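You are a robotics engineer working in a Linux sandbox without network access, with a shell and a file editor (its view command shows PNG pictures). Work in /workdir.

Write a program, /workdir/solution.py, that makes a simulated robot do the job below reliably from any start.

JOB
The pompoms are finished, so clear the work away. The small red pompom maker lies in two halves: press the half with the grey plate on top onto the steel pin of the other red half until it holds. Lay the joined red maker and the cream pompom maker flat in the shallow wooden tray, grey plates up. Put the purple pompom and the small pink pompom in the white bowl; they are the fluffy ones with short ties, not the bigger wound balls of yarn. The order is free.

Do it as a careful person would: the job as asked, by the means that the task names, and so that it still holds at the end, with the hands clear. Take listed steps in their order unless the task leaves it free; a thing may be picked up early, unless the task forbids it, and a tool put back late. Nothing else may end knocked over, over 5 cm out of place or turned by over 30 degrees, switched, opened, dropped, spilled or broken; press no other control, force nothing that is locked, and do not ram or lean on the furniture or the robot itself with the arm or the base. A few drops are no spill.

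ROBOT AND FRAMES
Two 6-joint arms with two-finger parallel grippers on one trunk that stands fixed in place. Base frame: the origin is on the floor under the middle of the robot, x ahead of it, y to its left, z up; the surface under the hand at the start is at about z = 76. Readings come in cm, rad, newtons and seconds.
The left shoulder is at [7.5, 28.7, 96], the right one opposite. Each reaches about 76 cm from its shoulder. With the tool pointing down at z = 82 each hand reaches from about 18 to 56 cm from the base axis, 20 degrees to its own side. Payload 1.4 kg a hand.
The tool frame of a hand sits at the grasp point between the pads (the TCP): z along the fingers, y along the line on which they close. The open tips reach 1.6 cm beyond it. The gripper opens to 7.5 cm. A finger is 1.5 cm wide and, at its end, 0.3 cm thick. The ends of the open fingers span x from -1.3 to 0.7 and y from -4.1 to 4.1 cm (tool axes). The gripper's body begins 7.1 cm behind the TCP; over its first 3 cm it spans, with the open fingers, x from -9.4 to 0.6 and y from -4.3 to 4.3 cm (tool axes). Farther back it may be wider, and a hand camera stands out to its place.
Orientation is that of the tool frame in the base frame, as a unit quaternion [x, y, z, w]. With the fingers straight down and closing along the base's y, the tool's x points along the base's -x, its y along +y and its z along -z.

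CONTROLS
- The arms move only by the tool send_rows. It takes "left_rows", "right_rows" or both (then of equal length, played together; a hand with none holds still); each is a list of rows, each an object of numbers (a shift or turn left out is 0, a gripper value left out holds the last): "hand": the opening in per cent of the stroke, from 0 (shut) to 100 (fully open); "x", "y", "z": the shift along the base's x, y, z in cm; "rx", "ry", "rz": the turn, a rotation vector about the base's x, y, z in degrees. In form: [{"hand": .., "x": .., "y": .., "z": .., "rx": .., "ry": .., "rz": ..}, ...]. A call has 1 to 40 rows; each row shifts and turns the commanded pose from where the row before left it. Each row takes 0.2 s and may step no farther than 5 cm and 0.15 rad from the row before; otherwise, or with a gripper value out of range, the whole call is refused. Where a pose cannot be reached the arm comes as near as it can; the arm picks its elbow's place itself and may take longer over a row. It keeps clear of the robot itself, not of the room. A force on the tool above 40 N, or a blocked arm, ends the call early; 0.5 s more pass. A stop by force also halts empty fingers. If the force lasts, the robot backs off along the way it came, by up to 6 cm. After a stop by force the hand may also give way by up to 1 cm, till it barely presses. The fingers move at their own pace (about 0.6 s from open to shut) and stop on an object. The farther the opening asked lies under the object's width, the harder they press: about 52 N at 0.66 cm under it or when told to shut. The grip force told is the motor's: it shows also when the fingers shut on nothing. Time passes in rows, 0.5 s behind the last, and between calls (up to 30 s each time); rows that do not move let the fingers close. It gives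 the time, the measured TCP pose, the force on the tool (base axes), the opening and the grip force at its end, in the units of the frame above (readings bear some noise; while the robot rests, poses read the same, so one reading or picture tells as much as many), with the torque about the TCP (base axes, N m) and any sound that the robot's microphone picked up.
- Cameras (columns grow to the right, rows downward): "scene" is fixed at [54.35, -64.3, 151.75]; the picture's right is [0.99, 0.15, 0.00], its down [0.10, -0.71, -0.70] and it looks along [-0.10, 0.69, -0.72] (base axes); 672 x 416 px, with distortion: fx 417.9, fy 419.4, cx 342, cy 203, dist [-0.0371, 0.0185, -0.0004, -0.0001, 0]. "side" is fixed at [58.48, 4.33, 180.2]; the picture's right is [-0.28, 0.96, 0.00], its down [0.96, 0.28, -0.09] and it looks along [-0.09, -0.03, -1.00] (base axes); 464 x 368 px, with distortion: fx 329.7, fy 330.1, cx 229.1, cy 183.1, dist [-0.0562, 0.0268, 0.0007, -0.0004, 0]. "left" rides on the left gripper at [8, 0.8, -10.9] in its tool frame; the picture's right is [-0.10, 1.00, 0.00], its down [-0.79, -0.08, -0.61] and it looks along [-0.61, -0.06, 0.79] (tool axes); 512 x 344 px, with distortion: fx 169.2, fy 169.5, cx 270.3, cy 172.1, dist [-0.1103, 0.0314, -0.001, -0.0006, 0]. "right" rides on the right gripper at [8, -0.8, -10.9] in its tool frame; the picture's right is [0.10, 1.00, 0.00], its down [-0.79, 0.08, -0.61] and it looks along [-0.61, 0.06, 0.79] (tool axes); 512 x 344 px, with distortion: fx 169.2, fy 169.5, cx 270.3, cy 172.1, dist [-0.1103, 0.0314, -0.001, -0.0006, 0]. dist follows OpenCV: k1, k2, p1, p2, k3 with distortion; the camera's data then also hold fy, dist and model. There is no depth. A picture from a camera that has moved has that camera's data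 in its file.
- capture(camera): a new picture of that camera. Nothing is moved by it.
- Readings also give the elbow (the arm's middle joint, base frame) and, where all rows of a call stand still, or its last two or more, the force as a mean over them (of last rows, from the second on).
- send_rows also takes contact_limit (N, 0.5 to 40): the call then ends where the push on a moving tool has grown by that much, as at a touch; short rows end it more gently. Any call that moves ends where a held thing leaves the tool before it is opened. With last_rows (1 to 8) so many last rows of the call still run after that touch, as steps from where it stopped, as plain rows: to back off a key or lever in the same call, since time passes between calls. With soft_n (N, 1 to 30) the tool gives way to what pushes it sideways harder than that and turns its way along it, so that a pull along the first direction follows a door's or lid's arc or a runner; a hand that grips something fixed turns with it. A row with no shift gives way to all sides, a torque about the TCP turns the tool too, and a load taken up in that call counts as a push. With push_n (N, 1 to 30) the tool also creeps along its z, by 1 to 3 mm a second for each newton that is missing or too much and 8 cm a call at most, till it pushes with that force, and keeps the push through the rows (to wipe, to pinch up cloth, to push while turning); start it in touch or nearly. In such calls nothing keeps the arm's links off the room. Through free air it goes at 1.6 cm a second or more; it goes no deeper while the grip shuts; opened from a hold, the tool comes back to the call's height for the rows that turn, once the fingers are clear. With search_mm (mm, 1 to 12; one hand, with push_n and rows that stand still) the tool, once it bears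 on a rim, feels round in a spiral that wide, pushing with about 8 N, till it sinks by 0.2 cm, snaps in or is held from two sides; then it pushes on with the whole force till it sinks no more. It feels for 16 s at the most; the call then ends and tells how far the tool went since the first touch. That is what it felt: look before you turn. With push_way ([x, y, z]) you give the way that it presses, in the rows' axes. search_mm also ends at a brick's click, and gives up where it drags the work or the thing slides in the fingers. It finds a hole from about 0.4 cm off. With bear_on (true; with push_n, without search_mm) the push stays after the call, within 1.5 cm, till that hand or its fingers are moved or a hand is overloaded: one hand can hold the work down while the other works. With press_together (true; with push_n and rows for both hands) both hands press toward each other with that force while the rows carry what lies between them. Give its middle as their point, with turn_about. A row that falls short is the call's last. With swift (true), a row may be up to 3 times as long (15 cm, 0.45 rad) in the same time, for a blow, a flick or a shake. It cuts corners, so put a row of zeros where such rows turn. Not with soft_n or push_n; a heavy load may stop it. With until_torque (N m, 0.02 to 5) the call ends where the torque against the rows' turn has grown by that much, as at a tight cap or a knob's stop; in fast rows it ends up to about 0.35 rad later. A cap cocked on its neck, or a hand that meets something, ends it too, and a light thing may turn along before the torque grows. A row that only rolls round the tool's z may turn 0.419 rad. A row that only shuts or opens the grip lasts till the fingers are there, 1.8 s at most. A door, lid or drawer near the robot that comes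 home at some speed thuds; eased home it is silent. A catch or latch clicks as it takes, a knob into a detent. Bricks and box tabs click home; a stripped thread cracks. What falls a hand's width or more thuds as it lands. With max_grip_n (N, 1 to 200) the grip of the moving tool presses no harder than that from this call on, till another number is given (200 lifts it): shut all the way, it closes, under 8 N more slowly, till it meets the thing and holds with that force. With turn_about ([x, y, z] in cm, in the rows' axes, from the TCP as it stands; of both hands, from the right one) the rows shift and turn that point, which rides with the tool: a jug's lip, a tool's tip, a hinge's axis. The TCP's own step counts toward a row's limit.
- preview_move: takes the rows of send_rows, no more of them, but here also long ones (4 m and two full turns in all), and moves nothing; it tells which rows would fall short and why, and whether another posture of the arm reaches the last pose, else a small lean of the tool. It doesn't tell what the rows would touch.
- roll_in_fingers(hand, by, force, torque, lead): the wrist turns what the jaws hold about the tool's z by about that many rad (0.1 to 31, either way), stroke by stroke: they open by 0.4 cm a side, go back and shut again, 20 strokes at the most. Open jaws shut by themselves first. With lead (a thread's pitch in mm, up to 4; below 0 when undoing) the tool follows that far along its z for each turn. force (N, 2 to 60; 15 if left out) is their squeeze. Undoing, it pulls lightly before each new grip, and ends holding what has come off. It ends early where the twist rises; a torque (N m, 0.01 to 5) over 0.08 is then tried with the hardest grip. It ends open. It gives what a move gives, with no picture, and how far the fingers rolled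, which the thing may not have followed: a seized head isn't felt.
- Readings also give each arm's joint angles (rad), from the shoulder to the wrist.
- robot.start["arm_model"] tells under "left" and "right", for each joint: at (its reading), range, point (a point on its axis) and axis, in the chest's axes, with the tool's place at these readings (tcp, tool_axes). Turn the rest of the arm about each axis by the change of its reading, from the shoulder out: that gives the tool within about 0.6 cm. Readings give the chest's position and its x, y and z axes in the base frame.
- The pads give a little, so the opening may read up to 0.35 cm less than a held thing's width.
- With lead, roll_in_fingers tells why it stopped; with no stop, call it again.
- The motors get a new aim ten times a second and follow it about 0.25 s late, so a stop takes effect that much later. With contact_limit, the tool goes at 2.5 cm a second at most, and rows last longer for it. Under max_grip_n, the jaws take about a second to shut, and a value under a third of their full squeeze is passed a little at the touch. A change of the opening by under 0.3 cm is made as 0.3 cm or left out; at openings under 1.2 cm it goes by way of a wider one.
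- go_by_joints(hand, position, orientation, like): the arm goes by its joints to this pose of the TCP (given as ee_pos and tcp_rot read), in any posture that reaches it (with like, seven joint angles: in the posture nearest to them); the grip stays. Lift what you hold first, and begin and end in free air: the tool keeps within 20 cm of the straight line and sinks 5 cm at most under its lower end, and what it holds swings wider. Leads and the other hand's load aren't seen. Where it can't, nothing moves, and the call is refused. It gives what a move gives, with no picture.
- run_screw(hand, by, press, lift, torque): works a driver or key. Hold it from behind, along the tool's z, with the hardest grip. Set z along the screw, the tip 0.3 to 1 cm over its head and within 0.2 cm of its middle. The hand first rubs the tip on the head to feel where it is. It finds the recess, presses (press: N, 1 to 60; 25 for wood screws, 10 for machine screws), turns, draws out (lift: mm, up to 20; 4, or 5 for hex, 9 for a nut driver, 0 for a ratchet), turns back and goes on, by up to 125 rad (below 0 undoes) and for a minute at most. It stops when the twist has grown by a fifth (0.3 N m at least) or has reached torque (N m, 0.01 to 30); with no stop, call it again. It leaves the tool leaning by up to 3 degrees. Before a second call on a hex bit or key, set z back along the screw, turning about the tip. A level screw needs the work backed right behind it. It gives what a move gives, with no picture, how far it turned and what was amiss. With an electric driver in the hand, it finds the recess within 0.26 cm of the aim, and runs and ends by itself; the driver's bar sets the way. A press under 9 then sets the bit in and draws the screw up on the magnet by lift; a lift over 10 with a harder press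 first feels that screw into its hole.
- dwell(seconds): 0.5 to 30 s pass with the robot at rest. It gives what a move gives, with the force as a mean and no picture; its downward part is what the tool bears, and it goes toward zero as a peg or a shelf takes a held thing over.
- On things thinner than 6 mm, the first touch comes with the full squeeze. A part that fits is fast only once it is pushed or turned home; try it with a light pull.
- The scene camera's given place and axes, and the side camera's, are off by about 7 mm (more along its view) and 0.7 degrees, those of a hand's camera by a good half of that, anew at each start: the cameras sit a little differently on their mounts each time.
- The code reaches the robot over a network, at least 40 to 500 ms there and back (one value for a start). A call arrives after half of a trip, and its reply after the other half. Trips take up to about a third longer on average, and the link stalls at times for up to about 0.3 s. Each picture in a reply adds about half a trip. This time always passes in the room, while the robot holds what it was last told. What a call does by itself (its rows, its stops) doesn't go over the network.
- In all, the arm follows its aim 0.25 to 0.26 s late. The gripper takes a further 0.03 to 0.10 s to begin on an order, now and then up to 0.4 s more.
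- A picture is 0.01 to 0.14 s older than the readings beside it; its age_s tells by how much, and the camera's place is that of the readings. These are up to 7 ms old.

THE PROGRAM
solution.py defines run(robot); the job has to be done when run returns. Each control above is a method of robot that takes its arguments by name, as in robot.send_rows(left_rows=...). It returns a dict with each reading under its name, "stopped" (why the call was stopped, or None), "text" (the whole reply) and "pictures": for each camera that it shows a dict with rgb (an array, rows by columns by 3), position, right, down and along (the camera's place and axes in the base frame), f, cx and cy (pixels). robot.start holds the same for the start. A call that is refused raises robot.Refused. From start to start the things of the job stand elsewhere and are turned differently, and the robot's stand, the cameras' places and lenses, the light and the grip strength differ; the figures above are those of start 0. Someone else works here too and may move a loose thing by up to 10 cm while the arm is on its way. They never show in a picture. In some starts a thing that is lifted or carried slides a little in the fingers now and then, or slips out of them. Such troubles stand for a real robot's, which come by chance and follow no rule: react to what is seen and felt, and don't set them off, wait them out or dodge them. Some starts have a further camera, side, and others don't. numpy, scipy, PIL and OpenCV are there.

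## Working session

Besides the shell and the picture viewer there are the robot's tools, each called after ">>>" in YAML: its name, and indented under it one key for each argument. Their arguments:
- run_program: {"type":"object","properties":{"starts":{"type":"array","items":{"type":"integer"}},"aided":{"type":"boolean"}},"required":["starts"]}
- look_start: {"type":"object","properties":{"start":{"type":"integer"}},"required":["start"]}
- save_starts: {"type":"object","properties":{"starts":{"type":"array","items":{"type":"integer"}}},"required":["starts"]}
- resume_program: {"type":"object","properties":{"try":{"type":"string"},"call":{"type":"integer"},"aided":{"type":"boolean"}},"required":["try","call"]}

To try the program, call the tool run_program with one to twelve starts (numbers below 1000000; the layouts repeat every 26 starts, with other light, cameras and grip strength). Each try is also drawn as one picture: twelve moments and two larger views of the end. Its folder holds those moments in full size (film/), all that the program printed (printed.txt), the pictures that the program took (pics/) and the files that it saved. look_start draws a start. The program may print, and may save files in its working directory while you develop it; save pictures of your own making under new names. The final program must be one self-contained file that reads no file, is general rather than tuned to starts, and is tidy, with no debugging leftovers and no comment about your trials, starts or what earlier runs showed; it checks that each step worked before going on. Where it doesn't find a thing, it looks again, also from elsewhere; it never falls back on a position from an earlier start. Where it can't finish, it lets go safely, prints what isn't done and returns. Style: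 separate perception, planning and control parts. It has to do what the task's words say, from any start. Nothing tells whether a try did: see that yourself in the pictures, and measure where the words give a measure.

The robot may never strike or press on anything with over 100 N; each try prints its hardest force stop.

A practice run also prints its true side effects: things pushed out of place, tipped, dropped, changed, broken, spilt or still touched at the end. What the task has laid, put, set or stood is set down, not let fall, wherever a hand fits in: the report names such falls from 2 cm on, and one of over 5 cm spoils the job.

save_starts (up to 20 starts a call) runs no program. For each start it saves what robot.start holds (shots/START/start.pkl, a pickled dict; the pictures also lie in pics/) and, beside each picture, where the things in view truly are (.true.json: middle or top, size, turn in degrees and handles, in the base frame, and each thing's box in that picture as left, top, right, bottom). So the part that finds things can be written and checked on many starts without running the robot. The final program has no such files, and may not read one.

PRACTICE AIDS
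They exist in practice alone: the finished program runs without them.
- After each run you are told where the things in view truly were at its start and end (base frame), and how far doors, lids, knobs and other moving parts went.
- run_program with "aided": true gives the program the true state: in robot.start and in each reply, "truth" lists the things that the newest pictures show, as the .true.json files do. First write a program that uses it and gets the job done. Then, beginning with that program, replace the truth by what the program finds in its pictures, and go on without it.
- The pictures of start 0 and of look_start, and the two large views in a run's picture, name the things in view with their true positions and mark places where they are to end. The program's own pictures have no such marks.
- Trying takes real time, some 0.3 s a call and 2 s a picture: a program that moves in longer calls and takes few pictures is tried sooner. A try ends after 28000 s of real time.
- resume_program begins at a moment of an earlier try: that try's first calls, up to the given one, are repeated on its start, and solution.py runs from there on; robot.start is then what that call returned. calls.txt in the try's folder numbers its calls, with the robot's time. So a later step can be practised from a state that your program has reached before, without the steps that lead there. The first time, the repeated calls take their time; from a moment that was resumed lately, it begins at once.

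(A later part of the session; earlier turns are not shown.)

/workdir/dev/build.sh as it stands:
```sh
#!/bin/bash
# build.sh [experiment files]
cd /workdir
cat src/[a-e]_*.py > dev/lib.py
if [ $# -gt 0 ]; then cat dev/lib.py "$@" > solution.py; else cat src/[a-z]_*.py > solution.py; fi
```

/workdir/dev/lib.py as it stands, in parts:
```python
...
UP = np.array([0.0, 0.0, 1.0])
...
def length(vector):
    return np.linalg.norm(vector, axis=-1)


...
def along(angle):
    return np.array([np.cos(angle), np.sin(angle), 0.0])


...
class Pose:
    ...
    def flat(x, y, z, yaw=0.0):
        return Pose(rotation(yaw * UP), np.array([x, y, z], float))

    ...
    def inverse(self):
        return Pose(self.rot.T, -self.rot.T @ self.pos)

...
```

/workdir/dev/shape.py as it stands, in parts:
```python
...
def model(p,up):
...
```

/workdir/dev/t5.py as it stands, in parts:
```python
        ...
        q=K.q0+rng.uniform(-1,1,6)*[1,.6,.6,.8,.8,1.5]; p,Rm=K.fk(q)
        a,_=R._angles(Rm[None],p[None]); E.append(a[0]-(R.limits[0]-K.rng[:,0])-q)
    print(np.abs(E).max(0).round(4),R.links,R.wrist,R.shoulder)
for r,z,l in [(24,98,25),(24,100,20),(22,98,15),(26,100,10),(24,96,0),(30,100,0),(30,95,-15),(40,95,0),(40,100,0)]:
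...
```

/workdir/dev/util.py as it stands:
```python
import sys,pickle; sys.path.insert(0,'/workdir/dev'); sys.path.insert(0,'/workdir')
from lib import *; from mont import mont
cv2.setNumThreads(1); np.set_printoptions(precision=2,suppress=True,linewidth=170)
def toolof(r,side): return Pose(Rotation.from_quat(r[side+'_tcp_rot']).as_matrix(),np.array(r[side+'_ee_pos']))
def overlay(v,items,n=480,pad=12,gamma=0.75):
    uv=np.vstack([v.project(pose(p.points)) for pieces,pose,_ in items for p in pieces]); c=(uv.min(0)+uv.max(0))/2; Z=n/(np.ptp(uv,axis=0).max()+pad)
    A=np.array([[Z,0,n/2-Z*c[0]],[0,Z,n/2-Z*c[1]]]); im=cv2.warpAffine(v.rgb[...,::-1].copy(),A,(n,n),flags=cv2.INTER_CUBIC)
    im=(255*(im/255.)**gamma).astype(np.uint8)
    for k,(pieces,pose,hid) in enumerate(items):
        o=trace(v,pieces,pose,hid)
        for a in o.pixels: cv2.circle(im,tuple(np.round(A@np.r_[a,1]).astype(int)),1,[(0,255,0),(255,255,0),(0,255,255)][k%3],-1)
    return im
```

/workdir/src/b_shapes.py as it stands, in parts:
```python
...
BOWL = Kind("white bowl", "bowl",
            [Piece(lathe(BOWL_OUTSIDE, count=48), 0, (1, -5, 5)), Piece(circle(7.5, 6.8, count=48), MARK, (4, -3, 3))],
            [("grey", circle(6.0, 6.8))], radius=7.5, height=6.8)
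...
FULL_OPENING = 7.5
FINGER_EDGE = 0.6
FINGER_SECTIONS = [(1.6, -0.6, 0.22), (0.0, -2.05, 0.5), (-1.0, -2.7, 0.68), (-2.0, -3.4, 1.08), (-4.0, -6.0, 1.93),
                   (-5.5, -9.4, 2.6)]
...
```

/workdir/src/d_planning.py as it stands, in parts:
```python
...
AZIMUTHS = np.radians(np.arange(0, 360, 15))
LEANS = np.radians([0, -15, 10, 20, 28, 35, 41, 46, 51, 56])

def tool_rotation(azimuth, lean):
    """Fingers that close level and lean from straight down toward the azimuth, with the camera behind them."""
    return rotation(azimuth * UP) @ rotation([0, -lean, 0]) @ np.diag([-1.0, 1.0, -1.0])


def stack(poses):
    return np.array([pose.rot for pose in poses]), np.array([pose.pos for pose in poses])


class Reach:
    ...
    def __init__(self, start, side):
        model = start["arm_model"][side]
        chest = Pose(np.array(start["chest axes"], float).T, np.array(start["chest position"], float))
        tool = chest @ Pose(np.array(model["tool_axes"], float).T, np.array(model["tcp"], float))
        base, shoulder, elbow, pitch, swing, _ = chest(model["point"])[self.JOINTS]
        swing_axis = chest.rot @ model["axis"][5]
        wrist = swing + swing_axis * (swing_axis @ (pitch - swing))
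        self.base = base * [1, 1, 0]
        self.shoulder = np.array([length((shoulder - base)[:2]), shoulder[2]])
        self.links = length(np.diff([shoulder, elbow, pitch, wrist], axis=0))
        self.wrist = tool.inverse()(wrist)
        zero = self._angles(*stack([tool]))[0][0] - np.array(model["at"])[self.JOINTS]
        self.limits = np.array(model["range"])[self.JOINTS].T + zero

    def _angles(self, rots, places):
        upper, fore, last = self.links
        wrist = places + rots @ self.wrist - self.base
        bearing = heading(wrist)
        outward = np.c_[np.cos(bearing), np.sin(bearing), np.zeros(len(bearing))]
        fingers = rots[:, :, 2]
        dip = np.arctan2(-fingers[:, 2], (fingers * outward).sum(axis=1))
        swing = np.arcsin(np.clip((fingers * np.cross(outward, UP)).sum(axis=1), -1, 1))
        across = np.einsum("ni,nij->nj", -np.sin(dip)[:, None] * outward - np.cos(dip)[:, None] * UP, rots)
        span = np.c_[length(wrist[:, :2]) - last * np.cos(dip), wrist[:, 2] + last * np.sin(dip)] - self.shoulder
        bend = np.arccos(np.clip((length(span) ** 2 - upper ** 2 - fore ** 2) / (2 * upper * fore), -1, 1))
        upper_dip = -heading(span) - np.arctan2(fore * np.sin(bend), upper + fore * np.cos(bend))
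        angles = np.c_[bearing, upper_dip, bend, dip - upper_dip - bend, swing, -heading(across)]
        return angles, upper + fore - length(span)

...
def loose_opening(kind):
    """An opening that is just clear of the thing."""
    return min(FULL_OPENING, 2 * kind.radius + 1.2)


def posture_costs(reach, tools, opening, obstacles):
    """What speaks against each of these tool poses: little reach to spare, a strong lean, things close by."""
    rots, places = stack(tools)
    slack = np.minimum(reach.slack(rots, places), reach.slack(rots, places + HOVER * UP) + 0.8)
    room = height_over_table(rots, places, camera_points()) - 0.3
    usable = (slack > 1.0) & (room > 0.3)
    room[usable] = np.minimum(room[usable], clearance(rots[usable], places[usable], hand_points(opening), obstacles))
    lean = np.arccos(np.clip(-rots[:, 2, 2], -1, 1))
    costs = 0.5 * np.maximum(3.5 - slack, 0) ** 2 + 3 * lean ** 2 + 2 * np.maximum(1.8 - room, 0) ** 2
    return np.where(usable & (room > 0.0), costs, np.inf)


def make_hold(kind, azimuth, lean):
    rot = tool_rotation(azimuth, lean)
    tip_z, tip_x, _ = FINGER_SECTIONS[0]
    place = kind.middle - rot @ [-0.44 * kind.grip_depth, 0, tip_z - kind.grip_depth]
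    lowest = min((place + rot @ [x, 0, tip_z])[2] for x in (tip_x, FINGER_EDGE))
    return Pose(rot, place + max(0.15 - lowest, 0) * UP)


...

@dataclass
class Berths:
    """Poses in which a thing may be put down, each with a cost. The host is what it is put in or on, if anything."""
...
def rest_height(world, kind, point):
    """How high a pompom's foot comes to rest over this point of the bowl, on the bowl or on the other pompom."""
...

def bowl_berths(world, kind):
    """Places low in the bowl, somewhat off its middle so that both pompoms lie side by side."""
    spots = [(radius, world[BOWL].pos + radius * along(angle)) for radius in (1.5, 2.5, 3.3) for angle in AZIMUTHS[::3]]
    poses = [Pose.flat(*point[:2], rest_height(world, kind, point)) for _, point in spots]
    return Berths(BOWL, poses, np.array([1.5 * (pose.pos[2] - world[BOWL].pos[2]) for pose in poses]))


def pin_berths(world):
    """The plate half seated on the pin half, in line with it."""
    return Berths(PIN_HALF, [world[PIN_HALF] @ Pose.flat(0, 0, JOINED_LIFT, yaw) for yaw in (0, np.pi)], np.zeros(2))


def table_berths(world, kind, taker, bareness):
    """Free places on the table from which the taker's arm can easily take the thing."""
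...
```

```bash
cd /workdir; python - <<'E'
p='src/d_planning.py'; s=open(p).read()
a=s.index('def make_hold('); b=s.index('@dataclass\nclass Berths')
s=s[:a]+'''def make_hold(kind, azimuth, lean, shortfall=0.0):
    rot = tool_rotation(azimuth, lean)
    tip_z, tip_x, _ = FINGER_SECTIONS[0]
    depth = kind.grip_depth - shortfall
    place = kind.middle + 0.4 * shortfall * UP - rot @ [-0.44 * depth, 0, tip_z - depth]
    lowest = min((place + rot @ [x, 0, tip_z])[2] for x in (tip_x, FINGER_EDGE))
    return Pose(rot, place + max(0.15 - lowest, 0) * UP)


def possible_holds(kind):
    """Pairs of a hold and its cost. A maker is taken by its ring, clear of its hinges; a far pompom by the tips."""
    if kind.form == "pompom":
        return [(make_hold(kind, azimuth, lean, shortfall), 2.5 * shortfall ** 2)
                for azimuth in AZIMUTHS for lean in LEANS for shortfall in (0.0, 0.5, 1.0)]
    return [(make_hold(kind, end + askew, lean), 6 * askew ** 2)
            for end in (0, np.pi) for askew in np.radians(np.arange(-40, 41, 10)) for lean in LEANS
            if abs(askew) < 0.45 + 0.5 * lean]


'''+s[b:]
a=s.index('def bowl_berths('); b=s.index('def pin_berths(')
s=s[:a]+'''def bowl_berths(world, kind):
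    """Places low in the bowl, somewhat off its middle so that both pompoms lie side by side."""
    poses, costs = [], []
    for radius, angle in itertools.product((1.2, 2.2, 3.2), AZIMUTHS[::3]):
        point = world[BOWL].pos + radius * along(angle)
        height = rest_height(world, kind, point)
        for spare in (0.0, 0.6, 1.2):
            poses.append(Pose.flat(*point[:2], height + spare))
            costs.append(1.5 * (height - world[BOWL].pos[2]) + 2.5 * spare)
    return Berths(BOWL, poses, np.array(costs))


'''+s[b:]
s=s.replace("return min(FULL_OPENING, 2 * kind.radius + 1.2)","return min(FULL_OPENING, 2 * kind.radius + (0.3 if kind.form == \"pompom\" else 1.2))")
s=s.replace("LEANS = np.radians([0, -15, 10, 20, 28, 35, 41, 46, 51, 56])","LEANS = np.radians([0, -15, 10, 20, 28, 35, 41, 46, 50, 53, 56])")
s=s.replace("    return np.where(usable & (room > 0.0), costs, np.inf)","    return np.where(usable & (room > 0.0), costs, np.inf)")
open(p,'w').write(s)
E
dev/build.sh; sed -i 's/^    print(np.abs(E).max(0).round(4),R.links,R.wrist,R.shoulder)/    if __name__=="__main__": print(np.percentile(np.abs(E),95,axis=0).round(4).tolist())/; /^for r,z,l in/,+1d' dev/t5.py; python dev/t5.py
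```

```text
[0.0003, 0.0002, 0.0004, 0.0002, 0.0002, 0.0002]
[1.9344, 0.0003, 0.0004, 0.0002, 1.5274, 2.8145]
 0 r  2.8 l15/15 a -10 | l  0.4 l15/15 a   0 | r  6.4 l46/46 a -30 | r 13.2 l53/46 a  15 | r 16.1 l53/41 a  60 1.1
 1 r  0.0 l 0/ 0 a   0 | l  0.0 l 0/ 0 a   0 | r  5.8 l46/46 a -30 | r  9.4 l50/41 a  15 | r 10.4 l46/35 a  30 1.2
 2 r  0.0 l 0/ 0 a   0 | r  0.0 l 0/ 0 a   0 | l  1.1 l15/15 a  10 | r  5.0 l35/20 a  15 | r 10.5 l41/10 a   0 1.5
 3 r  0.0 l 0/ 0 a   0 | r  0.9 l20/20 a   0 | r  3.0 l35/35 a -20 | r  9.6 l41/46 a  15 | r 10.1 l41/35 a  45 1.0
 4 r  0.4 l10/10 a   0 | l  1.4 l15/15 a  10 | l  2.2 l15/15 a  10 | r  5.9 l50/28 a  30 | r 12.9 l50/20 a  45 1.6
 5 r  0.0 l 0/ 0 a   0 | l  0.0 l 0/ 0 a   0 | l  4.9 l35/35 a  30 | r  6.8 l46/28 a  30 | r  9.4 l46/20 a  45 1.5
 6 r  0.0 l 0/ 0 a   0 | l  0.0 l 0/ 0 a   0 | r  7.3 l46/46 a -30 | r 10.6 l53/35 a  15 | r 13.6 l53/28 a  45 1.4
 7 r  0.2 l10/10 a   0 | r  2.3 l35/35 a   0 | r  4.1 l46/46 a -10 | r  6.1 l41/20 a  15 | r  8.6 l41/20 a  45 1.5
 8 r  0.0 l 0/ 0 a   0 | l  0.2 l10/10 a   0 | r  5.7 l46/46 a -30 | r  9.5 l50/41 a  15 |    --- none ---       0.8
 9 r  3.4 l35/35 a -20 | l  1.8 l28/28 a   0 | l  7.8 l46/46 a  40 | r 13.1 l50/56 a  15 | r 12.0 l46/46 a  30 0.9
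10 r  0.7 l20/20 a   0 | r  0.7 l20/20 a   0 | l  5.2 l35/35 a  40 | r  9.9 l46/46 a  15 | r 10.5 l46/35 a  45 1.1
11 r  0.0 l 0/ 0 a   0 | l  0.1 l 0/ 0 a   0 | l  6.8 l41/41 a  40 | r 11.8 l53/35 a  15 | r 13.8 l53/28 a  45 1.3
12 r  0.0 l 0/ 0 a   0 | l  1.2 l20/20 a -10 | r  5.5 l46/46 a -30 | r  9.9 l50/41 a  15 | r 11.2 l46/35 a  30 1.2
13 r  3.0 l15/15 a  10 | r  0.0 l 0/ 0 a   0 | r  7.9 l46/46 a -40 | r 10.6 l53/28 a  15 | r 13.8 l53/20 a  60 1.2
14 r  0.0 l 0/ 0 a   0 | l  0.2 l10/10 a   0 | l  3.9 l35/35 a  30 | r  6.5 l46/28 a  15 | r  9.2 l46/20 a  45 1.7
15 r  0.0 l 0/ 0 a   0 | l  0.7 l20/20 a   0 | l  3.9 l35/35 a  30 | r  6.5 l46/20 a  30 | r  9.2 l46/20 a  45 1.6
16 r  0.0 l 0/ 0 a   0 | l  0.2 l10/10 a   0 | l  3.9 l35/35 a  30 | r  5.9 l46/20 a  30 | r  8.4 l46/10 a  45 1.8
17 r  0.0 l 0/ 0 a   0 | l  0.0 l 0/ 0 a   0 | l  0.4 l15/15 a   0 | r  6.1 l41/28 a  30 | r  9.4 l46/20 a  45 1.6
18 r  0.0 l 0/ 0 a   0 | l  0.0 l 0/ 0 a   0 | r  6.7 l46/46 a -30 | r 15.2 l53/50 a  15 | r 15.1 l53/41 a  45 1.1
19 r  0.0 l 0/ 0 a   0 | l  0.2 l 0/ 0 a -10 | l  4.1 l35/35 a  30 | r  8.6 l46/35 a  15 | r 11.0 l46/35 a  45 1.3
20 r  0.4 l10/10 a   0 | l  0.5 l10/10 a   0 | r  3.0 l35/35 a -20 | r  5.6 l41/20 a  15 | r  7.8 l41/10 a  45 1.6
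21 r  0.1 l 0/ 0 a   0 | l  3.9 l41/41 a  20 | l  3.9 l35/35 a  30 | r  6.5 l46/28 a  30 | r  9.2 l46/20 a  45 1.5
22 r  0.0 l 0/ 0 a   0 | r  0.0 l 0/ 0 a   0 | l  1.1 l15/15 a  10 | r  5.0 l35/20 a  15 | r  7.4 l35/10 a  15 1.7
23 r  0.0 l 0/ 0 a   0 | r  0.7 l20/20 a   0 | r  3.4 l41/41 a -10 | r 10.3 l41/46 a  15 | r 11.7 l41/41 a  45 0.9
24 r  0.0 l 0/ 0 a   0 | l  0.0 l 0/ 0 a   0 | r  3.9 l41/41 a -20 | r 10.0 l46/46 a  15 | r 10.6 l46/35 a  45 1.1
25 r  7.4 l41/41 a -40 | l  0.0 l 0/ 0 a   0 | l  2.2 l15/15 a  10 | r  5.4 l50/20 a  30 | l  8.6 l 0/35 a -60 1.9
```

```bash
cd /workdir; python - <<'E'
p='src/d_planning.py'; s=open(p).read()
a=s.index('        swing_axis = chest.rot'); b=s.index('    def _angles(')
s=s[:a]+'''        axes = np.array(model["axis"], float)[self.JOINTS] @ chest.rot.T
        wrist = swing + axes[4] * (axes[4] @ (pitch - swing))
        self.base = base * [1, 1, 0]
        self.shoulder = np.array([length((shoulder - base)[:2]), shoulder[2]])
        self.links = length(np.diff([shoulder, elbow, pitch, wrist], axis=0))
        self.wrist = tool.inverse()(wrist)
        level = np.cross(UP, wrist - base)
        senses = np.sign((axes * [UP, level, level, level, np.cross(level, wrist - pitch), tool.normal]).sum(axis=1))
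        leeway = (np.array(model["range"]).T - model["at"])[:, self.JOINTS]
        self.limits = self._angles(*stack([tool]))[0] + np.sort(senses * leeway, axis=0)

'''+s[b:]
open(p,'w').write(s)
p='dev/t5.py'; s=open(p).read()
s=s.replace("a,_=R._angles(Rm[None],p[None]); E.append(a[0]-(R.limits[0]-K.rng[:,0])-q)","a,_=R._angles(Rm[None],p[None]); E.append(np.minimum(a[0]-R.limits[0],R.limits[1]-a[0])-np.minimum(q-K.rng[:,0],K.rng[:,1]-q))")
open(p,'w').write(s)
E
dev/build.sh; python dev/t5.py | cut -c1-75
```

```text
[0.0003, 0.0002, 0.0004, 0.0002, 0.0002, 0.0002]
[0.0004, 0.0003, 0.0004, 0.0002, 0.0002, 0.0003]
 0 r  2.8 l15/15 a -10 | l  1.6 l28/28 a   0 | r  6.4 l46/46 a -30 | r 13.2
 1 r  0.0 l 0/ 0 a   0 | l  0.7 l20/20 a   0 | r  5.8 l46/46 a -30 | r  9.4
 2 r  0.0 l 0/ 0 a   0 | r  0.0 l 0/ 0 a   0 | r  1.4 l20/20 a -10 | r  5.0
 3 r  0.0 l 0/ 0 a   0 | r  0.9 l20/20 a   0 | r  3.0 l35/35 a -20 | r  9.6
 4 r  0.4 l10/10 a   0 | l  1.4 l15/15 a  10 | l  3.3 l28/28 a  30 | r  5.9
 5 r  0.0 l 0/ 0 a   0 | l  0.0 l 0/ 0 a   0 | l  3.9 l35/35 a  30 | r  6.8
 6 r  0.0 l 0/ 0 a   0 | l  0.0 l 0/ 0 a   0 | r  7.3 l46/46 a -30 | r 10.6
 7 r  0.2 l10/10 a   0 | r  2.3 l35/35 a   0 | r  4.1 l46/46 a -10 | r  6.1
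 8 r  0.0 l 0/ 0 a   0 | l  0.2 l10/10 a   0 | r  5.7 l46/46 a -30 | r  9.5
 9 r  3.4 l35/35 a -20 | l  1.8 l28/28 a   0 | l  7.8 l46/46 a  40 | r 13.1
10 r  0.7 l20/20 a   0 | r  0.7 l20/20 a   0 | l  3.9 l35/35 a  30 | r  9.9
11 r  0.0 l 0/ 0 a   0 | l  0.7 l20/20 a   0 | l  6.8 l41/41 a  40 | r 11.8
12 r  0.0 l 0/ 0 a   0 | l  0.6 l 0/ 0 a -10 | r  5.5 l46/46 a -30 | r  9.9
13 r  3.0 l15/15 a  10 | r  0.0 l 0/ 0 a   0 | r  7.9 l46/46 a -40 | r 10.6
14 r  0.0 l 0/ 0 a   0 | l  0.2 l10/10 a   0 | l  3.9 l35/35 a  30 | r  6.5
15 r  0.0 l 0/ 0 a   0 | l  0.7 l20/20 a   0 | l  3.9 l35/35 a  30 | r  6.5
16 r  0.0 l 0/ 0 a   0 | l  0.2 l10/10 a   0 | l  3.9 l35/35 a  30 | r  5.9
17 r  0.0 l 0/ 0 a   0 | l  0.0 l 0/ 0 a   0 | l  0.7 l15/15 a -10 | r  6.1
18 r  0.0 l 0/ 0 a   0 | l  0.0 l 0/ 0 a   0 | r  6.7 l46/46 a -30 | r 15.2
19 r  0.0 l 0/ 0 a   0 | l  0.2 l10/10 a   0 | l  3.9 l35/35 a  30 | r  8.6
20 r  0.4 l10/10 a   0 | l  0.2 l 0/ 0 a  10 | r  3.0 l35/35 a -20 | r  5.6
21 r  0.1 l 0/ 0 a   0 | l  3.9 l41/41 a  20 | l  3.9 l35/35 a  30 | r  6.5
22 r  0.0 l 0/ 0 a   0 | r  0.0 l 0/ 0 a   0 | r  1.8 l28/28 a   0 | r  5.0
23 r  0.0 l 0/ 0 a   0 | r  0.7 l20/20 a   0 | r  3.4 l41/41 a -10 | r 10.3
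24 r  0.0 l 0/ 0 a   0 | l  0.0 l 0/ 0 a   0 | l  3.9 l35/35 a  30 | r 10.0
25 r  7.4 l41/41 a -40 | l  0.0 l 0/ 0 a   0 | l  3.3 l28/28 a  30 | r  5.4
```

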